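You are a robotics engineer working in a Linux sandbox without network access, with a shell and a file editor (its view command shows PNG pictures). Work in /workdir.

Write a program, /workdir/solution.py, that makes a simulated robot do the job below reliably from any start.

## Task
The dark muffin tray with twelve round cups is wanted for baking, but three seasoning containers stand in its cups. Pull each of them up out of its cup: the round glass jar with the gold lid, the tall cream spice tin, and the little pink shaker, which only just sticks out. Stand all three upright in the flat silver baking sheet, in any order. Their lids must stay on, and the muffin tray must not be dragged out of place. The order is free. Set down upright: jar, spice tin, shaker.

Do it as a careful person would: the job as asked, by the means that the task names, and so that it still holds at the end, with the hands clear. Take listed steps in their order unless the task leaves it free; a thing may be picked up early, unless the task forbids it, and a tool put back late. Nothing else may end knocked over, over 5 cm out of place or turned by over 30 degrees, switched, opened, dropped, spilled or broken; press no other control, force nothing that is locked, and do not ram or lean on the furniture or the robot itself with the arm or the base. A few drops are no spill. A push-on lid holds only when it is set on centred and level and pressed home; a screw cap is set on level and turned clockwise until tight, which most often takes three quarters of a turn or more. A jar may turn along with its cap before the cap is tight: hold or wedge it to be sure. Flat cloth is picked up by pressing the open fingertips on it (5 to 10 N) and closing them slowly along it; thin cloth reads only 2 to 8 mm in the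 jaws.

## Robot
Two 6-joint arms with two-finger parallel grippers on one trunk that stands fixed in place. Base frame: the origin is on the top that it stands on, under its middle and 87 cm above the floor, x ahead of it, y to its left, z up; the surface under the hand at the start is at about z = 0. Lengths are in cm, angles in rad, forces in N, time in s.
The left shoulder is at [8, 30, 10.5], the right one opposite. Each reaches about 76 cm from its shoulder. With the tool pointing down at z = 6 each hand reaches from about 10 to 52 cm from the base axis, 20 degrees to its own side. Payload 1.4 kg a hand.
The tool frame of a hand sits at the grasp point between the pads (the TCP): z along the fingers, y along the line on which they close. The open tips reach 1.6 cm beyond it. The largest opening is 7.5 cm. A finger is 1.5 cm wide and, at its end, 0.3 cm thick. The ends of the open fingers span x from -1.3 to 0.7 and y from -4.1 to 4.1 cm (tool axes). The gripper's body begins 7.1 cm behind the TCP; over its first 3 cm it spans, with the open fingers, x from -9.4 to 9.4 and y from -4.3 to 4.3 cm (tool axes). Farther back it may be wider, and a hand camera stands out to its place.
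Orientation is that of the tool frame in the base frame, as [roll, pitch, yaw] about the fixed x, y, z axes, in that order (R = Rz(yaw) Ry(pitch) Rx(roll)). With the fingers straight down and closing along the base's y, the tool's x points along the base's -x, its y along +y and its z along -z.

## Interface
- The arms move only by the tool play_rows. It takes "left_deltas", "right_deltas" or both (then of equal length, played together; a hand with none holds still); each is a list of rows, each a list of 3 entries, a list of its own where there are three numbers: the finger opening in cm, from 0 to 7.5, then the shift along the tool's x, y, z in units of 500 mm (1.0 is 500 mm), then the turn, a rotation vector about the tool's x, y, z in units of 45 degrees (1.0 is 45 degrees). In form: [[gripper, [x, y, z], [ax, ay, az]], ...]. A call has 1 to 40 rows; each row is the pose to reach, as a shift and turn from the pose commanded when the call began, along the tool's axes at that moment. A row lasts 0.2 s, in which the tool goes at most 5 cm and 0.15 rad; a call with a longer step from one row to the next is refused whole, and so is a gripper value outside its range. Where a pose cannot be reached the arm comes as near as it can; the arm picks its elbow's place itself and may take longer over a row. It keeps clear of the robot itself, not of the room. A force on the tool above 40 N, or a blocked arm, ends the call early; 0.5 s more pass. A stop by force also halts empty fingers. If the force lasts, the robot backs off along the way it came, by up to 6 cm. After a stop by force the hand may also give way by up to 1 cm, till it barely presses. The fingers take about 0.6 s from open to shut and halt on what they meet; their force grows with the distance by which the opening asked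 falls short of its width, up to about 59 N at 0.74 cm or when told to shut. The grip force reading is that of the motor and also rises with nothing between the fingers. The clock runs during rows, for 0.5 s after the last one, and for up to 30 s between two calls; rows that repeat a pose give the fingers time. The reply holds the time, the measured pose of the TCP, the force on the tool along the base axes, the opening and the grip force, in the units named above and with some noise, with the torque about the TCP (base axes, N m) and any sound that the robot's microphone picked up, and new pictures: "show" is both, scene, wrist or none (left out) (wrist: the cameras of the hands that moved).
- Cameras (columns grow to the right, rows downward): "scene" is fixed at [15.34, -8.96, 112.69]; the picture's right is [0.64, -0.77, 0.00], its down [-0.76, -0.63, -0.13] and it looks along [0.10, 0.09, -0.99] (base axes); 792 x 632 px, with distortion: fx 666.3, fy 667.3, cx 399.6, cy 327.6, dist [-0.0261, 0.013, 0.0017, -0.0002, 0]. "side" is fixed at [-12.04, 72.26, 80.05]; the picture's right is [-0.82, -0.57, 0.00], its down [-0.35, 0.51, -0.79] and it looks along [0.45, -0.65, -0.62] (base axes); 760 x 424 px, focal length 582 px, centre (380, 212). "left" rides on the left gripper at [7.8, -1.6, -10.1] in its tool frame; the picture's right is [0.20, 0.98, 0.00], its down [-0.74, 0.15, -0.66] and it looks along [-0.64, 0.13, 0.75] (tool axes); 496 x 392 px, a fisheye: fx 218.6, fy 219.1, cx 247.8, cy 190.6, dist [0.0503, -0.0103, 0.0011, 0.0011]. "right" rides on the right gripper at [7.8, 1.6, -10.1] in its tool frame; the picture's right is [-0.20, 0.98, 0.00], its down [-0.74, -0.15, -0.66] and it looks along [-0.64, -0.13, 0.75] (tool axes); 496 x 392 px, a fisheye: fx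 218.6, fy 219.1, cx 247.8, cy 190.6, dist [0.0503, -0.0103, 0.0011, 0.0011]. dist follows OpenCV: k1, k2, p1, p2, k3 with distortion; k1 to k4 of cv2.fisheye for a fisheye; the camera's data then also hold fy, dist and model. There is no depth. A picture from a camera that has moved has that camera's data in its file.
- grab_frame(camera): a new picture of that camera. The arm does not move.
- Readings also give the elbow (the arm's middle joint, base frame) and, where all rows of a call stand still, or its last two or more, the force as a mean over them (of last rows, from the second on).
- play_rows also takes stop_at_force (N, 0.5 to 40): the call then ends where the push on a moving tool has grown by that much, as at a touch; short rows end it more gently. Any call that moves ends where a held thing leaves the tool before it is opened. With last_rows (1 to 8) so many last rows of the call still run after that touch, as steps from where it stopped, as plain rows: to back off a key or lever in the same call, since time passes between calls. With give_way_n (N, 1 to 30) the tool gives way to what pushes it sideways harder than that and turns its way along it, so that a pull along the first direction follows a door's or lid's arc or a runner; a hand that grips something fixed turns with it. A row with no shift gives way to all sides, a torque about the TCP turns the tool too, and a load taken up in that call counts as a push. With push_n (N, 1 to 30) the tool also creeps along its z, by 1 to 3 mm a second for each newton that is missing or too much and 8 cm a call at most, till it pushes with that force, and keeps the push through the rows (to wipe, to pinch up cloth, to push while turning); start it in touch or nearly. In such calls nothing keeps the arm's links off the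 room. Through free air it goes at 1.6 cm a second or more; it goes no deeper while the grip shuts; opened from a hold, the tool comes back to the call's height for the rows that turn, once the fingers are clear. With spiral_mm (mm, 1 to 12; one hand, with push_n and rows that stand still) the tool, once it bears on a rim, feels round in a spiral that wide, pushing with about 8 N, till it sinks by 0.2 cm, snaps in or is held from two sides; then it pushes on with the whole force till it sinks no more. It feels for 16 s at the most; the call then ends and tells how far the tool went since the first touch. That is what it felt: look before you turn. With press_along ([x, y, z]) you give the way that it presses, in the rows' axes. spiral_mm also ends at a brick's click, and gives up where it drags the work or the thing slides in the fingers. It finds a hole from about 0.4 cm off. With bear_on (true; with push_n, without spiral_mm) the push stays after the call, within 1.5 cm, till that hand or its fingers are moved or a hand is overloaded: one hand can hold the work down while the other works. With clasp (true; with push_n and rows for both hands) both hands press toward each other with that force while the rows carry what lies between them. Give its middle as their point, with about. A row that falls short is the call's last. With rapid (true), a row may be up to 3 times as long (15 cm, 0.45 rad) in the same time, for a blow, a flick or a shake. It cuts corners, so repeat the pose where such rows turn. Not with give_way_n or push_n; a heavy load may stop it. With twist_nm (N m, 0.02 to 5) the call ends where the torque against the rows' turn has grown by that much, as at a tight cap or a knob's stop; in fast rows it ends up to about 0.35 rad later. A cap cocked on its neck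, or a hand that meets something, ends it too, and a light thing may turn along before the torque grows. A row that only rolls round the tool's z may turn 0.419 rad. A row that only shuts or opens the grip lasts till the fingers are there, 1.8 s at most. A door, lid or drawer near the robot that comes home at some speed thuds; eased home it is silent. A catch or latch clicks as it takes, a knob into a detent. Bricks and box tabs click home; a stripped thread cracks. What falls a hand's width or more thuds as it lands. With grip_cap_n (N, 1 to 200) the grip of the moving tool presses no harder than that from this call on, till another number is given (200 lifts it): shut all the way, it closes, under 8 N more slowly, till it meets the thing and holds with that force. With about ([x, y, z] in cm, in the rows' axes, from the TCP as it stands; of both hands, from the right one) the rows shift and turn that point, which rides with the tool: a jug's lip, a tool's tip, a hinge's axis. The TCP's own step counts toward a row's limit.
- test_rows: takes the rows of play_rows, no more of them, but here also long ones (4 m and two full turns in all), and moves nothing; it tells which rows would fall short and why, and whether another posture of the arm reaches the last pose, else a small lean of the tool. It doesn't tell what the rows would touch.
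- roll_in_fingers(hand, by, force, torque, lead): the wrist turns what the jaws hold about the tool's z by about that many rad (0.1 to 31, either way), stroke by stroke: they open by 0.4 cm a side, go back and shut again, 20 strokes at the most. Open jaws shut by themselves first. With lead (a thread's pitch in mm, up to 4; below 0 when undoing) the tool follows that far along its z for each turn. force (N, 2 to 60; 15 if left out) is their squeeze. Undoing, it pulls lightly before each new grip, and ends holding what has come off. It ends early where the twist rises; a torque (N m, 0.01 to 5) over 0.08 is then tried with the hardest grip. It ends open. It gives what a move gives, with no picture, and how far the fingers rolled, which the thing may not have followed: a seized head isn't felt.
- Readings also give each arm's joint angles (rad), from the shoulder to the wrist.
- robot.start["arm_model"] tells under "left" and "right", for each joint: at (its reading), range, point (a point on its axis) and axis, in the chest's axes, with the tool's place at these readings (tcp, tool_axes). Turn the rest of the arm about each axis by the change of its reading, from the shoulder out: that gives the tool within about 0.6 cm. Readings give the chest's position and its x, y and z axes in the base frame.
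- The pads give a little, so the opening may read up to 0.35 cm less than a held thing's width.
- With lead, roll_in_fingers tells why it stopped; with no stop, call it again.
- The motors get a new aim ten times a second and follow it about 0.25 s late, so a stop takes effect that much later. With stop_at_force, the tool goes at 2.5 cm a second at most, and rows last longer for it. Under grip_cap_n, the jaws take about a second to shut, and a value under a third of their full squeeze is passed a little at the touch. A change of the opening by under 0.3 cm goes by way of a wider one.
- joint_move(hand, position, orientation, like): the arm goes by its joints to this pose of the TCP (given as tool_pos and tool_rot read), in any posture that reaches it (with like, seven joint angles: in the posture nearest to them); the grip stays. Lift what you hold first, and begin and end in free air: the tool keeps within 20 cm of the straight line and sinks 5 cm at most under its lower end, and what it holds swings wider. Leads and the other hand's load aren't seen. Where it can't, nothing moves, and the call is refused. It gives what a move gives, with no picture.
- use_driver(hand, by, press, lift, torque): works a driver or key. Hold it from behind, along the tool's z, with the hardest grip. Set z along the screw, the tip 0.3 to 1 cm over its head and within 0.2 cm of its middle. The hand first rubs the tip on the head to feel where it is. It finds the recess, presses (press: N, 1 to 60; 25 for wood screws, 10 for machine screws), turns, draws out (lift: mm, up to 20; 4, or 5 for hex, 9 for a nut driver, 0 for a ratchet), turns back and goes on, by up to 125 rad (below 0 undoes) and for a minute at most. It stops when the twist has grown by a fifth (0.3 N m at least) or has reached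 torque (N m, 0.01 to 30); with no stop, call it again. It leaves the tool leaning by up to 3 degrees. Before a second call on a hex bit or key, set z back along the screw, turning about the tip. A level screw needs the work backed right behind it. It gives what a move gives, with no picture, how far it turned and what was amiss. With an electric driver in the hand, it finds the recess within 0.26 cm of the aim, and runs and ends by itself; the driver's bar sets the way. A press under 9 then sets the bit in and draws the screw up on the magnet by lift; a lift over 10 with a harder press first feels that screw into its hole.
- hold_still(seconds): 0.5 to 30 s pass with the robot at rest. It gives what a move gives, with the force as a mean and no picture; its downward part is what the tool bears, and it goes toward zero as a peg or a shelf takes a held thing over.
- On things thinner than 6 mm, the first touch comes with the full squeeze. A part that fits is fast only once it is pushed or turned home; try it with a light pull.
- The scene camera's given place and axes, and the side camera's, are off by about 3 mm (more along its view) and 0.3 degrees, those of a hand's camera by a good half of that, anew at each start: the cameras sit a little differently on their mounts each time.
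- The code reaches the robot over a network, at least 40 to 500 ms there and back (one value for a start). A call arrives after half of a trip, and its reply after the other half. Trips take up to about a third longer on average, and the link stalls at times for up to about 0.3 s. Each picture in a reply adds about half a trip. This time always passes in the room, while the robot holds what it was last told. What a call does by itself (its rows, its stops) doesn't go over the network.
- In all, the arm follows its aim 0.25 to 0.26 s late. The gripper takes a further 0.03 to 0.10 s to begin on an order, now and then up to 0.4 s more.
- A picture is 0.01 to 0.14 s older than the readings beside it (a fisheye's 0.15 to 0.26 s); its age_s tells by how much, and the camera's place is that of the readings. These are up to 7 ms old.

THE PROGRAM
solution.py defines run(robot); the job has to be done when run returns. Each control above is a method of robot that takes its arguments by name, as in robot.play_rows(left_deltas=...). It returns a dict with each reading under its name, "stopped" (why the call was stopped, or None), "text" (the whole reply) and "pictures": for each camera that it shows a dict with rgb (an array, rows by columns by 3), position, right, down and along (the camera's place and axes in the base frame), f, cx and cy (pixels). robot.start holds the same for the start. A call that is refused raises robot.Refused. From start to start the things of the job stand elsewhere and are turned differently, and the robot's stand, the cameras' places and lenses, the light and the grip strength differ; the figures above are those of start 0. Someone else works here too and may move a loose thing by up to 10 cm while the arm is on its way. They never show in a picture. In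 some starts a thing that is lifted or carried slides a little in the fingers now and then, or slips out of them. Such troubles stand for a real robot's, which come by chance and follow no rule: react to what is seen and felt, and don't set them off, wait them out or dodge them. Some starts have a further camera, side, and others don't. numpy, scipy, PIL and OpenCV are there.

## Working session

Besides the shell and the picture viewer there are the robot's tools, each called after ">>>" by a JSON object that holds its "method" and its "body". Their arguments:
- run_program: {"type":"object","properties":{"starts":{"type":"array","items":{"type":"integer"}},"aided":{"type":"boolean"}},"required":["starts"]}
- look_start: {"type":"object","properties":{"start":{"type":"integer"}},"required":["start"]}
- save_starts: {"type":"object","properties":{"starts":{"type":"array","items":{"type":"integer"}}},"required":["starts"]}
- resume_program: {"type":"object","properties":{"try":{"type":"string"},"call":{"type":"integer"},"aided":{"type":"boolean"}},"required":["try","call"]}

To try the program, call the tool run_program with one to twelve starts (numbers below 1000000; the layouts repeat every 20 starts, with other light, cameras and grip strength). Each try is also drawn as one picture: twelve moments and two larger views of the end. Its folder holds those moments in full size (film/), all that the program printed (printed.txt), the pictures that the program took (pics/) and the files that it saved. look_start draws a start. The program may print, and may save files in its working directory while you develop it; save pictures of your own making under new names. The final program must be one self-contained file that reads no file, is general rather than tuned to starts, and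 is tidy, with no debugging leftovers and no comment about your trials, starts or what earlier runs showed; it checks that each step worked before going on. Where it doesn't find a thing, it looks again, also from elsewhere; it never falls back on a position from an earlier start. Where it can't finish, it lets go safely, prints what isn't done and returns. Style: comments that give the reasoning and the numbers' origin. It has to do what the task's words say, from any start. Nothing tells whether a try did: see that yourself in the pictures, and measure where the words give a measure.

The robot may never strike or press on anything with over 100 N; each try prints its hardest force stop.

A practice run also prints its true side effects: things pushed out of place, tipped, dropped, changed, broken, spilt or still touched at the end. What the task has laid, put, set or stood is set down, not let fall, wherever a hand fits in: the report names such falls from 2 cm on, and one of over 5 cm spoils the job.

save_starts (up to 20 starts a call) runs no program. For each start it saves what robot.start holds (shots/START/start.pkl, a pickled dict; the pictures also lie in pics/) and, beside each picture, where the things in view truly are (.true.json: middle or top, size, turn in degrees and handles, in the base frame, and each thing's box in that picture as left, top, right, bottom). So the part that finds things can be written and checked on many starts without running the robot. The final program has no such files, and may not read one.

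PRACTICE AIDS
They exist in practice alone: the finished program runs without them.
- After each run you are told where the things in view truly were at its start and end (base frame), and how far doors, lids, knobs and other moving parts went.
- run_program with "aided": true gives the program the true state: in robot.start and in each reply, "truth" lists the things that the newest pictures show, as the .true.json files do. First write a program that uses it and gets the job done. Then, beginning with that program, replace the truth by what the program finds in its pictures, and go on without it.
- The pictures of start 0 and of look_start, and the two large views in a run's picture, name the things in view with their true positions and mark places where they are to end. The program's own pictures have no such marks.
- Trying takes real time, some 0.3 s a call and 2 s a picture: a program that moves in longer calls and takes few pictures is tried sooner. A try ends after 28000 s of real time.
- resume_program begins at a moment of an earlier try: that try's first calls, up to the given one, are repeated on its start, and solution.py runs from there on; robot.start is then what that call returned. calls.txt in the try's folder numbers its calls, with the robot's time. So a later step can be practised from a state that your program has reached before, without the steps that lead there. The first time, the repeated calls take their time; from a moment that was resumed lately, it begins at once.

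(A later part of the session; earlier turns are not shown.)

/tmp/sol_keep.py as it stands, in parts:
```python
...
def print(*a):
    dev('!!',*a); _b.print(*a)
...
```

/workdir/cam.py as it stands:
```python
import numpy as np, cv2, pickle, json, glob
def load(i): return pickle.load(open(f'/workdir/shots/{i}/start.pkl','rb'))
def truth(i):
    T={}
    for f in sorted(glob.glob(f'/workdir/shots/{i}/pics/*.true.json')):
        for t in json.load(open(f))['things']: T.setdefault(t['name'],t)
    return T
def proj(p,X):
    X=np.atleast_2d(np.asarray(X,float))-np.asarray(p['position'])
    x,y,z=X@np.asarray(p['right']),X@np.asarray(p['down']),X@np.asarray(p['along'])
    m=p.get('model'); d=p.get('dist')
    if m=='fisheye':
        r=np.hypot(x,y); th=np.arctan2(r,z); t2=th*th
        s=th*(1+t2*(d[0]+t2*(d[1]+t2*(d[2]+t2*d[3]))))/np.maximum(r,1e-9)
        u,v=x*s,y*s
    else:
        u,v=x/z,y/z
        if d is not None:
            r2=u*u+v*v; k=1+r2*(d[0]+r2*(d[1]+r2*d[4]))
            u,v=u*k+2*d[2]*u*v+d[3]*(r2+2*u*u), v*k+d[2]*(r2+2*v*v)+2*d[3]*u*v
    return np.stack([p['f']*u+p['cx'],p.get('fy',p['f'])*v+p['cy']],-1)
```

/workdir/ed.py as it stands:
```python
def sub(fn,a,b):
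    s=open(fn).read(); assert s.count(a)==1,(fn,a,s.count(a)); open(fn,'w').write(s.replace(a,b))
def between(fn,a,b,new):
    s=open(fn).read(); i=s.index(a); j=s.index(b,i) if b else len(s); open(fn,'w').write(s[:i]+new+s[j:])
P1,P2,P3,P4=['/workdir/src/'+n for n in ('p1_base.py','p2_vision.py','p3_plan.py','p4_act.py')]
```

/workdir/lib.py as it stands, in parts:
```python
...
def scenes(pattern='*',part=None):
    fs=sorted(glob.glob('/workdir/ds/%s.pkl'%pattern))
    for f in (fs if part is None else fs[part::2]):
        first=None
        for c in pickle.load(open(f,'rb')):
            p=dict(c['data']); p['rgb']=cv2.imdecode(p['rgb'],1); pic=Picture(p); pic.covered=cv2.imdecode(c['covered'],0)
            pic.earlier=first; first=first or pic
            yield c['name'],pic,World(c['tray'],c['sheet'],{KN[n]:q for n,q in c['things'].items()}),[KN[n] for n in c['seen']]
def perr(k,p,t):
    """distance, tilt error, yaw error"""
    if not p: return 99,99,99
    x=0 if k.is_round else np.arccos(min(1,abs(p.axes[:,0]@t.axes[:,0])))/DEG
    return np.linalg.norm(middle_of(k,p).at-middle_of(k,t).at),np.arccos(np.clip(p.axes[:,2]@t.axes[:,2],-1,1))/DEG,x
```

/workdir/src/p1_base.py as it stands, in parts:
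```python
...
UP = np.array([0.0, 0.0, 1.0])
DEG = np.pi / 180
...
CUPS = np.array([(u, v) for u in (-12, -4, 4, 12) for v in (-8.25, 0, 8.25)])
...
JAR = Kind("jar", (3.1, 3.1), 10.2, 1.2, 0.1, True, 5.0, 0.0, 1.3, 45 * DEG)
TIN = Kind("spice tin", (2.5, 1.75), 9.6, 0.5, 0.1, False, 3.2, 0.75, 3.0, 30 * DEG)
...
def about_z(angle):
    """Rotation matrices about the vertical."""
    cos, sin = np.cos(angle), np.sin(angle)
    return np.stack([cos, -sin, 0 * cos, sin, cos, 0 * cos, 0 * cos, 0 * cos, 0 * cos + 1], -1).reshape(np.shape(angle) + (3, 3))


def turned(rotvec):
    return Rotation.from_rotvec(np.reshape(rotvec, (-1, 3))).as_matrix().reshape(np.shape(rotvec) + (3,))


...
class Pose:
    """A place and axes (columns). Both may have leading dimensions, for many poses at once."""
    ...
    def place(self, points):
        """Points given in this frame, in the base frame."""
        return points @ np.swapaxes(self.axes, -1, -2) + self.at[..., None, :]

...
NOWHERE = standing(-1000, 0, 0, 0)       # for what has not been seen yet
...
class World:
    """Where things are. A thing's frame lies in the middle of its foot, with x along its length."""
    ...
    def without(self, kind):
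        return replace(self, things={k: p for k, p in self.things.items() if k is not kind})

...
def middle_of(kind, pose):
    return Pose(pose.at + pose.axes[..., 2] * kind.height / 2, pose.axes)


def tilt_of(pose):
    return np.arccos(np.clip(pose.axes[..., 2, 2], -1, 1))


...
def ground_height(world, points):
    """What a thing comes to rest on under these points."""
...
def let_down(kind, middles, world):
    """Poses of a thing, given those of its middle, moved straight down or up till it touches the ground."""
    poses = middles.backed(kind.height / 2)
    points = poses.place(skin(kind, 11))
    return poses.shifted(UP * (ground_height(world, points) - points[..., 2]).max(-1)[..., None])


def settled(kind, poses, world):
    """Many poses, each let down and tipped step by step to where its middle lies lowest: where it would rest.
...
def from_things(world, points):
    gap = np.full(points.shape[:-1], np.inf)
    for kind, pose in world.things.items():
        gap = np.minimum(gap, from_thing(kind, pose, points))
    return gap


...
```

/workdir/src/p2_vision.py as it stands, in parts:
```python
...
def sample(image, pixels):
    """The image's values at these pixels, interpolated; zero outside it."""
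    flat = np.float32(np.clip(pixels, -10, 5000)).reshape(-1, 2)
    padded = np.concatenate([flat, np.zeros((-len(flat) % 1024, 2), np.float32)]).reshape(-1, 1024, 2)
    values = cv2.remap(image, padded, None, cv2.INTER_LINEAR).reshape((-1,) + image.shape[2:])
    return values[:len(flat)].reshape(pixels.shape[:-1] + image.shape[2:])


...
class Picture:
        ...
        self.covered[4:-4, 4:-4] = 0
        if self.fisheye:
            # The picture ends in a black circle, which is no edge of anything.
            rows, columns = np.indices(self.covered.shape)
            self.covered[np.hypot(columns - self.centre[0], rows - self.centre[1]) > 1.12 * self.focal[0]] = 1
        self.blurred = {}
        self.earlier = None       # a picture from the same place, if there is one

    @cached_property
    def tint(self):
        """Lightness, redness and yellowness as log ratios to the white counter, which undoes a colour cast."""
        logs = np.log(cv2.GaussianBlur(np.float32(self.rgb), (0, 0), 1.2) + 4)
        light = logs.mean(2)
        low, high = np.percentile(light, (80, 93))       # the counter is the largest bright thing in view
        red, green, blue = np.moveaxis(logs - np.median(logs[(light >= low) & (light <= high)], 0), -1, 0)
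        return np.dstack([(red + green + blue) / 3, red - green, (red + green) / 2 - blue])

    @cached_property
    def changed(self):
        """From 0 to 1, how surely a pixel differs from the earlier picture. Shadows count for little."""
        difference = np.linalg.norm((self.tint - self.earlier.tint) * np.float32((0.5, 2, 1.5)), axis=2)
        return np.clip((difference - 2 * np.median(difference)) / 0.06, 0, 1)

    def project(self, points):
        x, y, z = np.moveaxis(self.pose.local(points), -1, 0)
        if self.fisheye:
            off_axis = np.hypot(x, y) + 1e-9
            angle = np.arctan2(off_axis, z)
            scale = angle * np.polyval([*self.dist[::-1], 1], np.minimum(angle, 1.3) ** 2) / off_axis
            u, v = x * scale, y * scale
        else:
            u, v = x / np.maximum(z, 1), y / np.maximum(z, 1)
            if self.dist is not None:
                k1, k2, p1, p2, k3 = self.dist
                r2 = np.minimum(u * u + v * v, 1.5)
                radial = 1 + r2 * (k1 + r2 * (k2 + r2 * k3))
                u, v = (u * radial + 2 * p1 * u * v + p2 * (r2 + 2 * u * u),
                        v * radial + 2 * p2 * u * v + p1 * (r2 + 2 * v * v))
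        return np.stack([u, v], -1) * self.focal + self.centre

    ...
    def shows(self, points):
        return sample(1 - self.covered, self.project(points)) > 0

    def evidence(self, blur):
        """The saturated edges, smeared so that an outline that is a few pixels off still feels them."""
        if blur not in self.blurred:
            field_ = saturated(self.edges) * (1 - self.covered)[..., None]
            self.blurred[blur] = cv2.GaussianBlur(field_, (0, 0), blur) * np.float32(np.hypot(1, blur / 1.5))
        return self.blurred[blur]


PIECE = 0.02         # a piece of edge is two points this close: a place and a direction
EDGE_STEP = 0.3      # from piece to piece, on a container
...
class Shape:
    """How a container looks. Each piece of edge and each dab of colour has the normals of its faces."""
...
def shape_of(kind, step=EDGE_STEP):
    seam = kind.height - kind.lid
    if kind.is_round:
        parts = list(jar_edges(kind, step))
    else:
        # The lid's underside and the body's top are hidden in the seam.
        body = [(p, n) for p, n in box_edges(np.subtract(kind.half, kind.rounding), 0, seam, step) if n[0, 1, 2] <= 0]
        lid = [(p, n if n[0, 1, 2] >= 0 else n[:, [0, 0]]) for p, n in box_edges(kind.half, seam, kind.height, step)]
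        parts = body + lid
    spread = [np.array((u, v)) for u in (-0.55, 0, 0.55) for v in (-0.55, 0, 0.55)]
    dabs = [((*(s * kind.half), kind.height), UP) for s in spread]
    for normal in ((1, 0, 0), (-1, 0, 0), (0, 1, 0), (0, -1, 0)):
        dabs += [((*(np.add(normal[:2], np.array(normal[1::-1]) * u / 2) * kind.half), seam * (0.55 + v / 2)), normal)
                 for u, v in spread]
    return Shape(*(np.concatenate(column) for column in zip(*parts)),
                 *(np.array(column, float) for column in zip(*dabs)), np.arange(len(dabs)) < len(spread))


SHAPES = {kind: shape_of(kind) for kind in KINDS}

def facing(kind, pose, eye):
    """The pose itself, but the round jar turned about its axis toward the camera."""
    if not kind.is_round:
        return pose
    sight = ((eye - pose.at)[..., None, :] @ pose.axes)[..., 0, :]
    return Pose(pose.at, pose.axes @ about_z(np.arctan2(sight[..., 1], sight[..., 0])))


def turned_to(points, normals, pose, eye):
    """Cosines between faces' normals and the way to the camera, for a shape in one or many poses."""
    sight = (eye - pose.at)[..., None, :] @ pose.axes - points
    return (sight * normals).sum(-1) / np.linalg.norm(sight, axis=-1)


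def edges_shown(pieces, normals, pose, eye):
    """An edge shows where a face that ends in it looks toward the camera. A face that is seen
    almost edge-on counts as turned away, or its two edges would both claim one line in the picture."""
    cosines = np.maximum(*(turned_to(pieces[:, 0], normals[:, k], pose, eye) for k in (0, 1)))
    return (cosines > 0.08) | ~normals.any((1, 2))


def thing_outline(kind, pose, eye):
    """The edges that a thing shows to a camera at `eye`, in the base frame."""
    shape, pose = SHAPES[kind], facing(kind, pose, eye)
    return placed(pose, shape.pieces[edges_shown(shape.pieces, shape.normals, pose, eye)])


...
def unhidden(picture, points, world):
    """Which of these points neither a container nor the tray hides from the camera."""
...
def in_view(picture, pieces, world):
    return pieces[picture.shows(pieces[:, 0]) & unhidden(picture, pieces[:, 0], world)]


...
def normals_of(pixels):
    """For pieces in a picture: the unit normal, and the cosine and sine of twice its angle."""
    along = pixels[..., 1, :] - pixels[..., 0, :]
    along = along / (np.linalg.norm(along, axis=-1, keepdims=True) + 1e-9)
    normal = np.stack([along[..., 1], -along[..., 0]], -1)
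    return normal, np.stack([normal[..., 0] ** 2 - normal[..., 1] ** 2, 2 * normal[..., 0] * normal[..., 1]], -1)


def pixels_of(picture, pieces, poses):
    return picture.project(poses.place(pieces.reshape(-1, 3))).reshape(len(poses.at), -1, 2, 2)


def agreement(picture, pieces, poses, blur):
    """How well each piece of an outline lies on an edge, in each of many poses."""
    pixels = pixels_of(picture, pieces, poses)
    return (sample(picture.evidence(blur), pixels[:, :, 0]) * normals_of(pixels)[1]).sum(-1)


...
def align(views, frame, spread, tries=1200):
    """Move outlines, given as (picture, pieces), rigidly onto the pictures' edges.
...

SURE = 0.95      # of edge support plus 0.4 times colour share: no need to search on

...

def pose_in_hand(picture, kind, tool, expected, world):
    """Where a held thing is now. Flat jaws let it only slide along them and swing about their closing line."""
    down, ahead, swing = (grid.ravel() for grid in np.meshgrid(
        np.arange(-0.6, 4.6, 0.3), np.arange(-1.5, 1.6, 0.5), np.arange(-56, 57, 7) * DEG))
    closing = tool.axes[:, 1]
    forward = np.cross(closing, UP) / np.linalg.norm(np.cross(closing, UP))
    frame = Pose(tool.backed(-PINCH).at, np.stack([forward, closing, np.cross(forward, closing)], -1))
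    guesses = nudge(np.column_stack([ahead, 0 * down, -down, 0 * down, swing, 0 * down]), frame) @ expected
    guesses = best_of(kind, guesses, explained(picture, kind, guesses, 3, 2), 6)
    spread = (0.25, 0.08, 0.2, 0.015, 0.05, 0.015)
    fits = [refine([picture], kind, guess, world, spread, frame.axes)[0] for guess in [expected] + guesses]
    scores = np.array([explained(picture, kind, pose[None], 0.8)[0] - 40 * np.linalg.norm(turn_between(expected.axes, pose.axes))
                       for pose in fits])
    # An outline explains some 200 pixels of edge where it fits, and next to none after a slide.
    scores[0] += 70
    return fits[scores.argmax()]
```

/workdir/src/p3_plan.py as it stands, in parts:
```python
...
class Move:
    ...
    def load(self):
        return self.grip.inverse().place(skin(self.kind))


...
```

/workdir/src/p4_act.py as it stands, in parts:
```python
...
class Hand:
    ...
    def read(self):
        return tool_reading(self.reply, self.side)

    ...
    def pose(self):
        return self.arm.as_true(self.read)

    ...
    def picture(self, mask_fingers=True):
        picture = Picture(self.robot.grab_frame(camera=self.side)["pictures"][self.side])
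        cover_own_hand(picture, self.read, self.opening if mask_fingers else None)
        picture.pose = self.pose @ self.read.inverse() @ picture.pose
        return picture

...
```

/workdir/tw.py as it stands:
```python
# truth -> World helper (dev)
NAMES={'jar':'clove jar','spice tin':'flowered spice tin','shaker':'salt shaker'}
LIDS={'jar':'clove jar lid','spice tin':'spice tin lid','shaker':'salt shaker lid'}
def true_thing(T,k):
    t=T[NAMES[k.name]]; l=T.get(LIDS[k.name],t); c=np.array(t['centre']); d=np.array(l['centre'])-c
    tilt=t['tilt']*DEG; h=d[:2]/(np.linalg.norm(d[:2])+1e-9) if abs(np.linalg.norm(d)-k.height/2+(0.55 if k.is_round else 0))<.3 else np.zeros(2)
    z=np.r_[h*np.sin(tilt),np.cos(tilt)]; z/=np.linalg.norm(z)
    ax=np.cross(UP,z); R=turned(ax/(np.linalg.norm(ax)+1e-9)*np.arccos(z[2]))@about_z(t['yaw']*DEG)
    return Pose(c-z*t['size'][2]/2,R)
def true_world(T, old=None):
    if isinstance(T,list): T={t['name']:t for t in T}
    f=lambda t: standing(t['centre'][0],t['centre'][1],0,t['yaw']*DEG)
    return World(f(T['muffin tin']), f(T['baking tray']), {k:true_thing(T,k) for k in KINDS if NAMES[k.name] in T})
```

View /workdir/v/a.png

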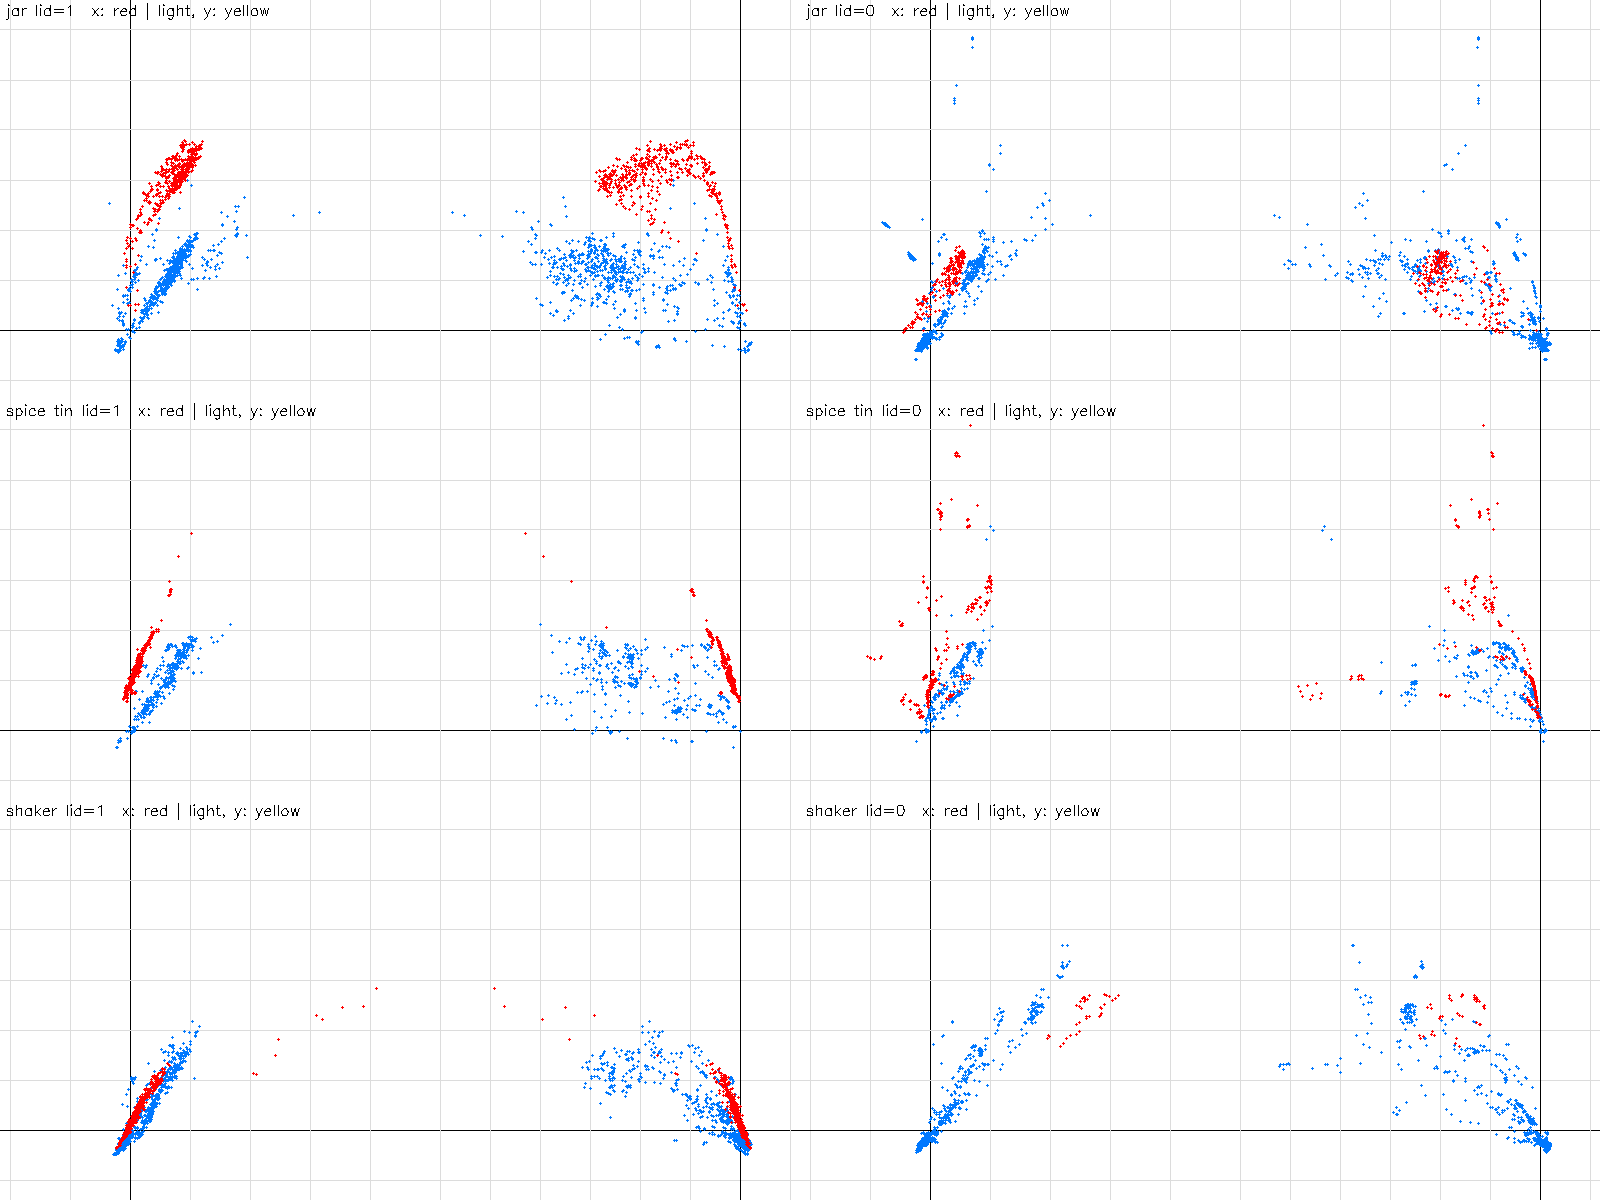

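```bash
cd /workdir && cp src/p2_vision.py /tmp/p2_old.py && cat > /tmp/e.py <<'EOF'
exec(open('/workdir/ed.py').read())
between(P2,'    @cached_property\n    def tint','    def project(','''    @cached_property
    def tint(self):
        """Lightness, warmth and greenness, as log ratios to the white counter, which undoes a colour cast.

        The lamps are warmer than the daylight, so white, grey and silver vary in warmth, but not in greenness.
        """
        logs = np.log(cv2.GaussianBlur(np.float32(self.rgb), (0, 0), 1.2) + 4)
        light = logs.mean(2)
        low, high = np.percentile(light, (80, 93))       # the counter is the largest bright thing in view
        red, green, blue = np.moveaxis(logs - np.median(logs[(light >= low) & (light <= high)], 0), -1, 0)
        return np.dstack([(red + green + blue) / 3, red - blue, 2.2 * green - 1.2 * red - blue])

    @cached_property
    def changed(self):
        """From 0 to 1, how surely a pixel differs from the earlier picture. Shadows count for little."""
        if not self.earlier:
            return np.ones(self.covered.shape, np.float32)
        difference = np.linalg.norm((self.tint - self.earlier.tint) * np.float32((0.5, 0.5, 2)), axis=2)
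        return np.maximum(np.clip((difference - 2 * np.median(difference)) / 0.08, 0, 1), self.earlier.covered)

''')
between(P2,'    spread = [np.array((u, v))','SHAPES = ','''    grid = [np.array((u, v)) for u in (-0.55, 0, 0.55) for v in (-0.55, 0, 0.55)]
    dabs = [((*(g * kind.half), kind.height), UP, True) for g in grid]
    for normal in ((1, 0, 0), (-1, 0, 0), (0, 1, 0), (0, -1, 0)):
        for u, v in grid:
            across = np.add(normal[:2], np.array(normal[1::-1]) * u) / (np.hypot(1, u) if kind.is_round else 1) * kind.half
            dabs.append(((*across, seam * (0.55 + v / 2)), normal, False))
            if kind.is_round and v == 0:       # only the jar's lid is high enough to show its colour from the side
                dabs.append(((*across, seam + kind.lid / 2), normal, True))
    return Shape(*(np.concatenate(column) for column in zip(*parts)), *(np.array(column) for column in zip(*dabs)))


''')
between(P2,'SURE = 0.95','def pose_in_hand(','''# Of a fit's quality. The thing itself gives 0.2 to 0.7; an empty cup or a rim that is taken for it, under 0.1.
SURE, LIKELY = 0.22, 0.08


@dataclass
class Fit:
    pose: Pose
    score: float       # pixels of outline that lie on edges round the right colours, less a share of all
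    quality: float     # the same for each pixel of outline


def looks_like(kind, tint, on_lid):
    """Whether tints could be this container's; loose, for shade and sheen."""
    light, _, green = np.moveaxis(tint, -1, 0)
    if kind is JAR:        # gold over greenish glass
        return np.where(on_lid, green > 0.14, (green > 0.04) & (green < 0.3))
    if kind is TIN:        # cream all over
        return (green > 0.08) & (light + green > -1.2)
    return np.where(on_lid, (light > -0.6) & (np.abs(green) < 0.14), green < -0.2)       # white over pink


def outline_fit(picture, kind, poses, blur, stride=1):
    """For many poses of a thing and each piece of its outline: the length in pixels
    that it shows with, and how well it lies on an edge, up to 1."""
    shape, eye = SHAPES[kind], picture.pose.at
    poses, pieces = facing(kind, poses, eye), shape.pieces[::stride]
    pixels = pixels_of(picture, pieces, poses)
    length = np.linalg.norm(pixels[:, :, 1] - pixels[:, :, 0], axis=-1) * stride * EDGE_STEP / PIECE
    length *= edges_shown(pieces, shape.normals[::stride], poses, eye) * (sample(1 - picture.covered, pixels[:, :, 0]) > 0)
    return length, (sample(picture.evidence(blur), pixels[:, :, 0]) * normals_of(pixels)[1]).sum(-1)


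def explained(picture, kind, poses, blur, stride=1):
    """For many poses of a thing: the pixels of edge that its outline finds, less a share of its length."""
    length, fit = outline_fit(picture, kind, poses, blur, stride)
    return (length * (fit - 0.35)).sum(1)


def colour_fit(picture, kind, poses, world=None):
    """For many poses of a thing: the share of it that has its colours. With a world, what that hides is left out."""
    shape, eye = SHAPES[kind], picture.pose.at
    poses = facing(kind, poses, eye)
    dabs = poses.place(shape.dabs)
    weight = np.maximum(turned_to(shape.dabs, shape.dab_normals, poses, eye) - 0.25, 0) * picture.shows(dabs)
    if world:
        weight *= unhidden(picture, dabs.reshape(-1, 3), world).reshape(weight.shape)
    right = looks_like(kind, sample(picture.tint, picture.project(dabs)), shape.on_lid)
    return (right * weight).sum(1) / (weight.sum(1) + 1e-6)


def likeness(picture, kind, poses, blur, stride=1, world=None):
    """For many poses of a thing: the score by its edges and its colours, and the length of outline that it is for."""
    length, fit = outline_fit(picture, kind, poses, blur, stride)
    if world:
        points = facing(kind, poses, picture.pose.at).place(SHAPES[kind].pieces[::stride, 0])
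        length *= unhidden(picture, points.reshape(-1, 3), world).reshape(length.shape)
    return (length * (fit + 0.4 * colour_fit(picture, kind, poses, world)[:, None] - 0.65)).sum(1), length.sum(1)


def refine(pictures, kind, guess, world, spread, axes=np.eye(3), tries=400):
    """Fit a thing near a guess, from which it is likely to be off by `spread` along and about these axes."""
    others = world.without(kind)
    for share in (1.0, 0.6):        # twice, as other edges may have come into view
        views = [(p, in_view(p, thing_outline(kind, guess, p.pose.at), others)) for p in pictures]
        guess = align(views, Pose(middle_of(kind, guess).at, axes), np.multiply(spread, share), tries).motion @ guess
        tries //= 4
    score, length = np.sum([likeness(p, kind, guess[None], 0.6, world=others) for p in pictures], 0)[:, 0]
    return Fit(guess, score, score / max(length, 80))       # a scrap of outline proves little


def attitudes(kind, tilts):
    """Axes of a thing that leans by these angles, in every direction and on either of its sides."""
    axes = []
    for tilt in tilts:
        whole_turn = 360 if tilt else 1 if kind.is_round else 180
        for side in (0, 90) if tilt and not kind.is_round else (0,):
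            axes += list(about_z(np.arange(0, whole_turn, 15) * DEG) @ turned((0, tilt * DEG, 0)) @ about_z(side * DEG))
    return np.array(axes)


def guesses_at(kind, places, tilts, world):
    axes = attitudes(kind, tilts)
    return let_down(kind, Pose(np.repeat(places, len(axes), 0), np.tile(axes, (len(places), 1, 1))), world)


def rough_scores(pictures, kind, guesses):
    return np.concatenate([sum(likeness(picture, kind, guesses[first:first + 2000], 3, 3)[0] for picture in pictures)
                           for first in range(0, len(guesses.at), 2000)])


def best_of(kind, guesses, score, count):
    """The few best of many poses, leaving out near twins."""
    ends, best = np.concatenate([guesses.at, guesses.at + guesses.axes[..., 2] * kind.height], 1), []
    for _ in range(count):
        pick = score.argmax()
        if np.isfinite(score[pick]):
            best.append(guesses[pick])
        alike = kind.is_round | (np.abs(guesses.axes[..., 0] @ guesses.axes[pick][:, 0]) > 0.9)
        score[alike & (np.linalg.norm(ends - ends[pick], axis=1) < 1.2)] = -np.inf
    return best


def odd_places(picture, kind, world, count=120):
    """Places where a picture shows a new patch that stands out from its surroundings in this thing's colours."""
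    cell = 0.8
    x, y = np.meshgrid(np.arange(0, 75, cell), np.arange(-80, 80, cell))
    places = np.stack([x, y, 0 * x], -1)
    surround = np.dstack([cv2.resize(median_filter(channel[::4, ::4], 25), channel.shape[::-1])
                          for channel in np.moveaxis(picture.tint, -1, 0)])
    odd = np.minimum(np.linalg.norm((picture.tint - surround) * np.float32((0.3, 0.3, 3)), axis=2), 0.3)
    odd *= (looks_like(kind, picture.tint, True) | looks_like(kind, picture.tint, False)) * picture.changed * (1 - picture.covered)
    points = places + UP * (ground_height(world, places) + kind.half[0] * 1.5)[..., None]
    score = sample(cv2.GaussianBlur(odd, (0, 0), 1.5), picture.project(points))
    score *= unhidden(picture, points.reshape(-1, 3) + UP, world.without(kind)).reshape(score.shape)
    score = cv2.GaussianBlur(score, (0, 0), kind.height / 4 / cell)
    if kind in world.things:       # what falls stays near
        score = score / (1 + (np.linalg.norm(places - world.things[kind].at * (1, 1, 0), axis=-1) / 30) ** 2)
    return places.reshape(-1, 3)[np.argsort(-score, axis=None)[:count]]


def find_thing(pictures, kind, world):
    """The best fit for a container. It is sought where it was, then in the cups, then anywhere and anyhow."""
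    upright, any_way = (0.3, 0.3, 0.05, 0.02, 0.02, 0.12), (0.5, 0.5, 0.3, 0.08, 0.08, 0.12)

    def at_rest(guess):
        """One picture says little about height and lean, so these are taken from how the thing would come to rest."""
        if tilt_of(guess) > 5 * DEG:
            guess = refine(pictures, kind, guess, world, any_way).pose
        return refine(pictures, kind, settled(kind, guess[None], world)[0], world, upright)

    def in_cups():
        guesses = guesses_at(kind, world.tray.place(np.column_stack([CUPS, np.zeros(len(CUPS))])), (0,), world)
        return best_of(kind, guesses, rough_scores(pictures, kind, guesses), 4)

    def anywhere():
        places = np.concatenate([odd_places(picture, kind, world) for picture in pictures])
        for tilts, count in (((0,), 3), ((90, 70, 45, 20), 8)):
            guesses = guesses_at(kind, places, tilts, world)
            guesses = settled(kind, guesses[np.argsort(-rough_scores(pictures, kind, guesses))[:300]], world)
            yield from best_of(kind, guesses, rough_scores(pictures, kind, guesses), count)

    fits = [at_rest(world.things[kind])] if kind in world.things else []
    # A fit that is less to be expected has to be clearly better.
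    for guesses, trust in ((in_cups, 0.95), (anywhere, 0.85)):
        if not fits or fits[0].quality < SURE:
            found = [fit for fit in map(at_rest, guesses()) if from_things(world.without(kind), middle_of(kind, fit.pose).at) > 0]
            fits = sorted(fits + [replace(fit, score=trust * fit.score) for fit in found], key=lambda fit: -fit.score)
    return fits[0] if fits else Fit(NOWHERE, 0, 0)


''')
sub(P2,"spread, frame.axes)[0] for guess","spread, frame.axes).pose for guess")
sub(P2,'''def agreement(picture, pieces, poses, blur):''','''def agreement(picture, pieces, poses, blur):''')
EOF
python3 /tmp/e.py; cat > t_ft.py <<'EOF'
from lib import *
np.set_printoptions(suppress=True,linewidth=200,precision=2)
# blind search (no expected pose) and with the expected pose; and the best fit when the thing is covered up
t0=time.time(); out=[]
for j,(n,pic,w,seen) in enumerate(scenes(sys.argv[2] if len(sys.argv)>2 else '*',int(sys.argv[1]))):
    for k in seen:
        t=w.things[k]
        if tilt_of(t)<5*DEG and pic.earlier and (j%3): continue
        f=find_thing([pic],k,w.without(k) if pic.earlier else World(w.tray,w.sheet)); g=refine([pic],k,t,w,(0.3,0.3,0.05,0.02,0.02,0.12))
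        out.append(dict(n=n,k=k.name,first=pic.earlier is None,tilt=tilt_of(t)/DEG,err=perr(k,f.pose,t),q=f.quality,s=f.score,tq=g.quality,ts=g.score,c=colour_fit(pic,k,g.pose[None],w.without(k))[0]))
pickle.dump(out,open('/tmp/f%s.pkl'%sys.argv[1],'wb')); print(j,time.time()-t0)
EOF
cat > t_fb.py <<'EOF'
import pickle,numpy as np
F=pickle.load(open('/tmp/f0.pkl','rb'))+pickle.load(open('/tmp/f1.pkl','rb'))
ok=lambda f:f['err'][0]<.8 and f['err'][1]<10 and f['err'][2]<25
for k in ('jar','spice tin','shaker'):
    G=[f for f in F if f['k']==k]; print(k,len(G),'true q',np.round(np.percentile([f['tq'] for f in G],(0,3,10,50)),2),'colour',np.round(np.percentile([f['c'] for f in G],(0,3,10,50)),2))
    for f in G:
        if not ok(f) or f['tq']<.25: print('  ',f['n'],'first'*f['first'],'tilt %d'%f['tilt'],'err %.1f/%d/%d'%f['err'],'q %.2f s %d | true q %.2f s %d c %.2f'%(f['q'],f['s'],f['tq'],f['ts'],f['c']))
EOF
export OMP_NUM_THREADS=1 OPENBLAS_NUM_THREADS=1; (python3 t_ft.py 0 > /tmp/g1 2>&1 & python3 t_ft.py 1 > /tmp/g2 2>&1; wait); cat /tmp/g1 /tmp/g2; python3 t_fb.py
```

```text
99 133.01054453849792
83 92.86323714256287
jar 101 true q [0.34 0.44 0.48 0.6 ] colour [0.8  0.82 0.89 1.  ]
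   003_start0:96  tilt 0 err 37.3/0/0 q 0.32 s 40 | true q 0.46 s 116 c 1.00
   004_start10:3 first tilt 2 err 1.0/4/0 q 0.29 s 43 | true q 0.54 s 122 c 1.00
   004_start10:65  tilt 0 err 52.0/1/0 q 0.32 s 48 | true q 0.49 s 126 c 1.00
   004_start3:96  tilt 0 err 28.7/1/0 q 0.33 s 60 | true q 0.44 s 136 c 1.00
   004_start7:34  tilt 0 err 29.2/1/0 q 0.32 s 58 | true q 0.52 s 140 c 1.00
   004_start9:96  tilt 0 err 46.0/0/0 q 0.35 s 48 | true q 0.62 s 168 c 0.98
   005_start4:172  tilt 0 err 34.6/3/0 q 0.27 s 49 | true q 0.59 s 196 c 0.96
   007_start16:60  tilt 0 err 40.9/0/0 q 0.31 s 39 | true q 0.42 s 102 c 1.00
   007_start2:90  tilt 89 err 14.3/90/0 q 0.38 s 69 | true q 0.53 s 186 c 1.00
   011_start4:346  tilt 0 err 29.1/2/0 q 0.27 s 49 | true q 0.47 s 157 c 0.93
   011_start64:3 first tilt 2 err 7.6/4/0 q 0.32 s 63 | true q 0.61 s 173 c 1.00
   011_start64:397  tilt 0 err 32.1/1/0 q 0.34 s 60 | true q 0.53 s 161 c 1.00
   016_start104:74  tilt 0 err 41.4/0/0 q 0.32 s 55 | true q 0.53 s 171 c 0.96
   016_start106:40  tilt 0 err 37.8/1/0 q 0.35 s 53 | true q 0.47 s 134 c 1.00
   016_start108:30  tilt 72 err 24.4/74/0 q 0.35 s 59 | true q 0.51 s 160 c 1.00
   016_start108:81  tilt 89 err 48.9/90/0 q 0.35 s 61 | true q 0.48 s 143 c 1.00
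   016_start108:108  tilt 89 err 40.2/91/0 q 0.35 s 60 | true q 0.48 s 143 c 1.00
   016_start110:91  tilt 89 err 39.7/91/0 q 0.32 s 52 | true q 0.37 s 100 c 1.00
   016_start110:119  tilt 0 err 47.0/2/0 q 0.33 s 53 | true q 0.46 s 116 c 1.00
   016_start110:167  tilt 0 err 69.8/1/0 q 0.34 s 43 | true q 0.34 s 86 c 1.00
   004_start4:86  tilt 0 err 22.7/2/0 q 0.28 s 50 | true q 0.64 s 210 c 0.98
   004_start6:65  tilt 0 err 41.9/1/0 q 0.28 s 64 | true q 0.49 s 169 c 1.00
   005_start14:83  tilt 0 err 35.3/2/0 q 0.32 s 64 | true q 0.57 s 182 c 1.00
   007_start4:55  tilt 0 err 34.6/3/0 q 0.28 s 52 | true q 0.48 s 159 c 0.94
   011_start2:392  tilt 0 err 52.0/1/0 q 0.35 s 63 | true q 0.67 s 220 c 1.00
   011_start44:551  tilt 0 err 34.4/2/0 q 0.31 s 53 | true q 0.44 s 128 c 1.00
   016_start100:69  tilt 0 err 57.1/1/0 q 0.27 s 36 | true q 0.55 s 134 c 1.00
   016_start107:73  tilt 0 err 34.0/1/0 q 0.35 s 47 | true q 0.51 s 111 c 1.00
   016_start109:41  tilt 0 err 39.2/0/0 q 0.36 s 49 | true q 0.63 s 173 c 0.98
spice tin 107 true q [-0.09  0.17  0.4   0.53] colour [0.48 0.77 1.   1.  ]
   005_start4:172  tilt 0 err 1.0/1/1 q 0.32 s 89 | true q 0.12 s 38 c 1.00
   011_start4:22  tilt 88 err 0.0/0/70 q 0.48 s 153 | true q 0.17 s 72 c 0.48
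   011_start4:176  tilt 88 err 0.1/0/71 q 0.47 s 150 | true q 0.17 s 69 c 0.49
   011_start4:346  tilt 88 err 0.1/0/71 q 0.47 s 149 | true q 0.16 s 67 c 0.49
   007_start19:110  tilt 0 err 4.1/82/81 q 0.10 s 33 | true q -0.09 s -24 c 0.72
   007_start4:97  tilt 66 err 2.7/67/68 q 0.31 s 79 | true q 0.42 s 187 c 1.00
shaker 98 true q [0.09 0.25 0.44 0.59] colour [0. 1. 1. 1.]
   005_start4:172  tilt 0 err 1.3/65/65 q 0.45 s 68 | true q 0.09 s 14 c 0.00
   011_start4:346  tilt 0 err 0.2/0/0 q 0.21 s 28 | true q 0.21 s 33 c 1.00
   004_start11:65  tilt 0 err 0.2/0/1 q 0.20 s 23 | true q 0.24 s 41 c 1.00
   007_start19:110  tilt 0 err 0.1/0/5 q 0.19 s 28 | true q 0.25 s 42 c 1.00
```

```bash
cd /workdir && cat > /tmp/e.py <<'EOF'
exec(open('/workdir/ed.py').read())
sub(P2,"    return (length * (fit + 0.4 * colour_fit(picture, kind, poses, world)[:, None] - 0.65)).sum(1), length.sum(1)",
"    return (length * (fit * (0.3 + 0.7 * colour_fit(picture, kind, poses, world)[:, None]) - 0.3)).sum(1), length.sum(1)")
between(P2,'    fits = [at_rest(world.things[kind])] if kind in world.things else []','def pose_in_hand(','''    # A fit that is less to be expected has to be clearly better.
    known = [world.things[kind]] if kind in world.things else []
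    fits = [replace(fit, score=trust * fit.score) for guesses, trust in ((known, 1.0), (in_cups(), 0.9), (anywhere(), 0.8))
            for fit in map(at_rest, guesses) if from_things(world.without(kind), middle_of(kind, fit.pose).at) > 0]
    return max(fits, key=lambda fit: fit.score, default=Fit(NOWHERE, 0, 0))


''')
EOF
python3 /tmp/e.py; export OMP_NUM_THREADS=1 OPENBLAS_NUM_THREADS=1; (python3 t_ft.py 0 > /tmp/g1 2>&1 & python3 t_ft.py 1 > /tmp/g2 2>&1; wait); cat /tmp/g1 /tmp/g2; python3 t_fb.py
```

```text
99 409.95077204704285
83 344.55473923683167
jar 101 true q [0.29 0.39 0.43 0.55] colour [0.8  0.82 0.89 1.  ]
   007_start16:3 first tilt 2 err 1.1/11/0 q 0.38 s 77 | true q 0.44 s 60 c 1.00
   007_start17:3 first tilt 2 err 1.3/14/0 q 0.50 s 105 | true q 0.68 s 96 c 1.00
spice tin 107 true q [-0.09  0.1   0.35  0.48] colour [0.48 0.77 1.   1.  ]
   004_start9:3 first tilt 0 err 1.8/18/14 q 0.38 s 84 | true q 0.60 s 69 c 1.00
   005_start4:172  tilt 0 err 1.1/0/0 q 0.25 s 68 | true q 0.07 s 21 c 1.00
   007_start2:3 first tilt 0 err 1.1/11/6 q 0.55 s 110 | true q 0.71 s 104 c 1.00
   011_start4:22  tilt 88 err 0.0/0/70 q 0.43 s 129 | true q 0.10 s 42 c 0.48
   011_start4:176  tilt 88 err 0.1/0/71 q 0.42 s 126 | true q 0.10 s 41 c 0.49
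   011_start4:346  tilt 88 err 0.1/0/71 q 0.42 s 125 | true q 0.10 s 39 c 0.49
   016_start104:3 first tilt 0 err 1.0/10/4 q 0.49 s 103 | true q 0.67 s 101 c 1.00
   016_start108:3 first tilt 0 err 0.9/8/3 q 0.46 s 124 | true q 0.68 s 101 c 1.00
   004_start11:3 first tilt 0 err 1.6/17/4 q 0.37 s 72 | true q 0.46 s 63 c 1.00
   004_start2:3 first tilt 0 err 1.1/11/6 q 0.54 s 109 | true q 0.70 s 103 c 1.00
   007_start19:110  tilt 0 err 3.9/84/82 q 0.08 s 23 | true q -0.09 s -22 c 0.72
   010_start2:3 first tilt 0 err 1.1/11/6 q 0.54 s 108 | true q 0.70 s 103 c 1.00
   011_start2:3 first tilt 0 err 1.1/11/6 q 0.54 s 109 | true q 0.71 s 104 c 1.00
   011_start39:217  tilt 0 err 0.2/0/0 q 0.24 s 48 | true q 0.24 s 60 c 1.00
   016_start109:3 first tilt 0 err 1.1/11/5 q 0.43 s 95 | true q 0.48 s 82 c 1.00
shaker 98 true q [-0.08  0.2   0.39  0.54] colour [0. 1. 1. 1.]
   005_start4:3 first tilt 0 err 2.4/12/2 q 0.47 s 85 | true q 0.54 s 85 c 1.00
   005_start4:172  tilt 0 err 1.3/65/65 q 0.40 s 57 | true q -0.08 s -12 c 0.00
   010_start22:3 first tilt 0 err 2.6/12/1 q 0.33 s 47 | true q 0.40 s 49 c 1.00
   010_start4:3 first tilt 0 err 2.4/12/2 q 0.47 s 85 | true q 0.54 s 85 c 1.00
   011_start4:3 first tilt 0 err 2.4/12/2 q 0.47 s 85 | true q 0.54 s 85 c 1.00
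   011_start4:346  tilt 0 err 0.2/0/0 q 0.16 s 20 | true q 0.16 s 25 c 1.00
   014_start4:3 first tilt 0 err 2.4/12/2 q 0.47 s 85 | true q 0.54 s 85 c 1.00
   016_start102:3 first tilt 0 err 2.1/12/2 q 0.44 s 75 | true q 0.49 s 73 c 1.00
   004_start11:65  tilt 0 err 0.2/0/1 q 0.15 s 16 | true q 0.19 s 33 c 1.00
   004_start4:3 first tilt 0 err 2.4/12/2 q 0.47 s 85 | true q 0.54 s 85 c 1.00
   007_start17:3 first tilt 0 err 2.2/13/1 q 0.51 s 55 | true q 0.63 s 50 c 1.00
   007_start17:29  tilt 0 err 0.2/0/1 q 0.21 s 21 | true q 0.22 s 26 c 1.00
   007_start19:110  tilt 0 err 0.1/0/5 q 0.14 s 19 | true q 0.20 s 33 c 1.00
   007_start4:3 first tilt 0 err 2.4/12/2 q 0.47 s 85 | true q 0.54 s 86 c 1.00
   010_start39:3 first tilt 0 err 2.5/9/2 q 0.41 s 56 | true q 0.39 s 47 c 1.00
   011_start39:3 first tilt 0 err 1.5/12/3 q 0.43 s 58 | true q 0.39 s 47 c 1.00
   016_start100:3 first tilt 0 err 1.4/8/8 q 0.51 s 66 | true q 0.56 s 69 c 1.00
```

```bash
cd /workdir && cat t_ih.py | head -30; grep -h " held \[" runs/015*/detail.txt runs/016*/detail.txt | wc -l; grep -h " held \[" runs/016*/detail.txt | sed 's/.*TRUE d\[//; s/\] ang//' | awk '{d=sqrt($1*$1+$2*$2+$3*$3); if(d>0.7||$4>5) print}' | head -20; sed -n 1,60p src/x4.py
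```

```text
from lib import *
np.set_printoptions(suppress=True,linewidth=200)
ims=[]
for d in sorted(glob.glob(sys.argv[1])):
    L=loadlog(d); held=None
    for e in L:
        if e['name']!='grab_frame' or e['kw']['camera'] in('scene','side'): continue
        h=e['kw']['camera']; tool=tool_of(e['state'],h); tw=true_world(e['T'])
        if e['tag'] not in('in','grip','lift','carry'): continue
        pic=getpic(e,h); cover_own_hand(pic,tool,e['state'][h+'_opening'] if e['tag']=='in' else None)
        if e['tag']=='in':
            m=align([(pic,in_view(pic,placed(tw.tray,TRAY_OUTLINE),tw))],tool,[.6,.6,.6,.05,.05,.05])
            true=m.motion.inverse()@tool; E=tool.inverse()@true
            k=min(KINDS,key=lambda k:np.linalg.norm(tw.things[k].at[:2]-true.at[:2])); held=true.inverse()@tw.things[k]
            held.at[1]-=middle_of(k,held).at[1]
            print('\n%-7s %-3s'%(d[9:],k.name[:3]),end='')
            continue
        true=tool@E; pic.pose=true@tool.inverse()@pic.pose
        fits,sc=pose_in_hand(pic,k,true,true@held,tw); t=tw.things[k]; p=fits[sc.argmax()]
        new=true.inverse()@p; ch=np.linalg.norm(middle_of(k,new).at-middle_of(k,held).at)
        if e['tag']=='grip': held=true.inverse()@fits[0]
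        print(' | %s ch%.1f tilt %2d %2d/%2d s%3d %3d'%(e['tag'][:2],ch,tilt_of(fits[0])/DEG,tilt_of(p)/DEG,tilt_of(t)/DEG,sc[0],sc.max()),end='')
        if abs(tilt_of(p)-tilt_of(t))>8*DEG: ims.append(draw(pic,[(in_view(pic,thing_outline(k,q,pic.pose.at),tw.without(k)),c) for q,c in((p,(0,0,255)),(fits[0],(0,255,0)))],2)[80:640,250:750])
mosaic(ims[:12],4,'v/a.png')
169
0.1 0.5 0.7 0 (tilt 0)
0.3 0.4 0.7 1 (tilt 0)
-0.3 -0.4  0.5 4 (tilt 7)
-0.6 -0.4  0.9 6 (tilt 4)
-0.3 -0.4  0.9 5 (tilt 5)
-0.4 -0.5  0.9 5 (tilt 5)
-0.4 -0.1  0.6 3 (tilt 2)
-0.1  0.6 -0.5 1 (tilt 0)
 0.4  0.6 -0.3 4 (tilt 3)
-0.2  0.   0.8 2 (tilt 1)
-0.4  0.2  0.8 2 (tilt 0)
0.4 0.  0.6 2 (tilt 0)
0.4 0.1 0.6 2 (tilt 0)
 0.1 -0.   0.8 0 (tilt 0)
 0.  -0.1  0.8 0 (tilt 0)
-0.4  0.8  0.5 2 (tilt 1)
-0.2  0.7  0.4 1 (tilt 0)
 0.2  0.1 -0.7 0 (tilt 0)
-0.5  0.3  0.6 2 (tilt 1)
-0.7  0.3  1.2 3 (tilt 2)
def work(self):
    for hand in self.hands.values(): self.park(hand)
    self.survey(); arms=[h.arm for h in self.hands.values()]
    object.__setattr__(TIN,'hold',3.2)
    for kind,variants,n in XS:
      with going_on():
        self.survey()
        m=best_move(arms,kind,self.world); hand=self.hands[m.arm.side]
        if not hand.has_looked: self.overlook(hand,self.world.tray.at); hand.look(self.world); m=best_move([hand.arm],kind,self.world)
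        def tp(): return true_thing(_R.truth,kind)
        def lid(): 
            b,l=_R.truth[NAMES[kind.name]],_R.truth[LIDS[kind.name]]
            return np.linalg.norm(np.array(b['centre'])-l['centre']),b['tilt'],l['tilt']
        self.take(hand,m); lid0=lid()[0]
        dev('XX lean',kind.name,np.arccos(-hand.pose.axes[2,2])/DEG,m.width)
        self.stand(hand,m); dev('XX first',np.round(m.grip.at,1),lid()); dev_tag('X')
        op=min(m.width+2,7.5)
        hand.set_jaws(op); hand.follow(hand.pose.backed(2.),1.); pic=hand.picture()
        p,sup,_=refine([pic],kind,self.world.things[kind],self.world,(0.5,0.5,0.5,0.01,0.01,0.06)); off=p.at-tp().at; dev('XX off',np.round(off,1),sup)
        heading=np.arctan2(hand.pose.axes[1,2],hand.pose.axes[0,2]); lean=np.clip(np.arccos(-hand.pose.axes[2,2])+5*DEG,0,40*DEG); home=tp().at.copy()
        for i in range(n):
            hold,dd=variants[i%len(variants)]; t=tp().shifted(off)
            if tilt_of(t)>10*DEG or abs(lid()[0]-lid0)>0.25: dev('XX broken',lid()); break
            hd=heading if kind.is_round else t.yaw+np.pi/2*np.round(wrap(heading-t.yaw)/(np.pi/2)); out=np.r_[np.cos(hd),np.sin(hd),0]
            hand.follow(leaning(t.at+UP*hold+out*dd,hd,lean).backed(0 if kind.is_round else PINCH),1.5); hand.set_jaws(0)
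            start=hand.pose; rel0=start.inverse()@middle_of(kind,tp().shifted(off)); last=[0]
            dev('GRIP',kind.name,hand.side,*np.round(off,3))
            def note(s):
                t=tp(); rel=hand.pose.inverse()@middle_of(kind,t.shifted(off)); d=hand.pose.axes@(rel.at-rel0.at)
                if -d[2]-last[0]>0.4 or s=='righted':
                    hand.robot.grab_frame(camera=hand.side); hand.robot.grab_frame(camera='scene')
                    dev('XX',kind.name[:3],i,'hold',hold,dd,s,'slid %.1f out %.1f swing %d'%(-d[2],d@out,np.arcsin(t.axes[:,2]@out)/DEG),'lid %.2f tilt %d/%d'%lid(),'op',hand.opening)
                last[0]=-d[2]
            hand.follow(start.shifted(UP*4),1.0); note('lift')
            w=Pose(start.at+UP*4+np.outer([1,0,1,0],UP*1.5)+np.outer([1,2,1,0],-out*1.5),np.array([start.axes]*4))
            hand.follow(w,1.5); note('carry')
            if not hand.holds: break
            t=tp().shifted(off)
            if tilt_of(t)>8*DEG:
                ax=np.cross(t.axes[:,2],UP); R=turned(ax/np.linalg.norm(ax)*tilt_of(t)); c=hand.pose.at
                with going_on(): hand.follow(Pose(c+UP*1,R@hand.pose.axes),1.5)
                t=tp().shifted(off); note('righted')
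            hand.follow(hand.pose.shifted((home+off-t.at)*(1,1,0)+UP*(SHEET_FLOOR+0.3-tp().place(skin(kind))[:,2].min())),1.0)
            for _ in range(6):
                if tp().place(skin(kind))[:,2].min()<SHEET_FLOOR+0.12: break
                hand.shift(-UP*0.25)
            hand.set_jaws(op)
        dev('XX end',kind.name,i,lid())
      with going_on():
        self.withdraw(hand,m); self.park(hand); self.fixed_picture(); self.fixed_picture('side')
Job.work=work
XS=[(TIN,[(3.2,0),(3.2,-0.4),(3.2,-0.8)],24),(JAR,[(5.0,0),(5.0,-0.4),(5.0,0.4)],18),(SHAKER,[(2.7,0),(2.1,0),(2.1,-0.4)],18)]
```

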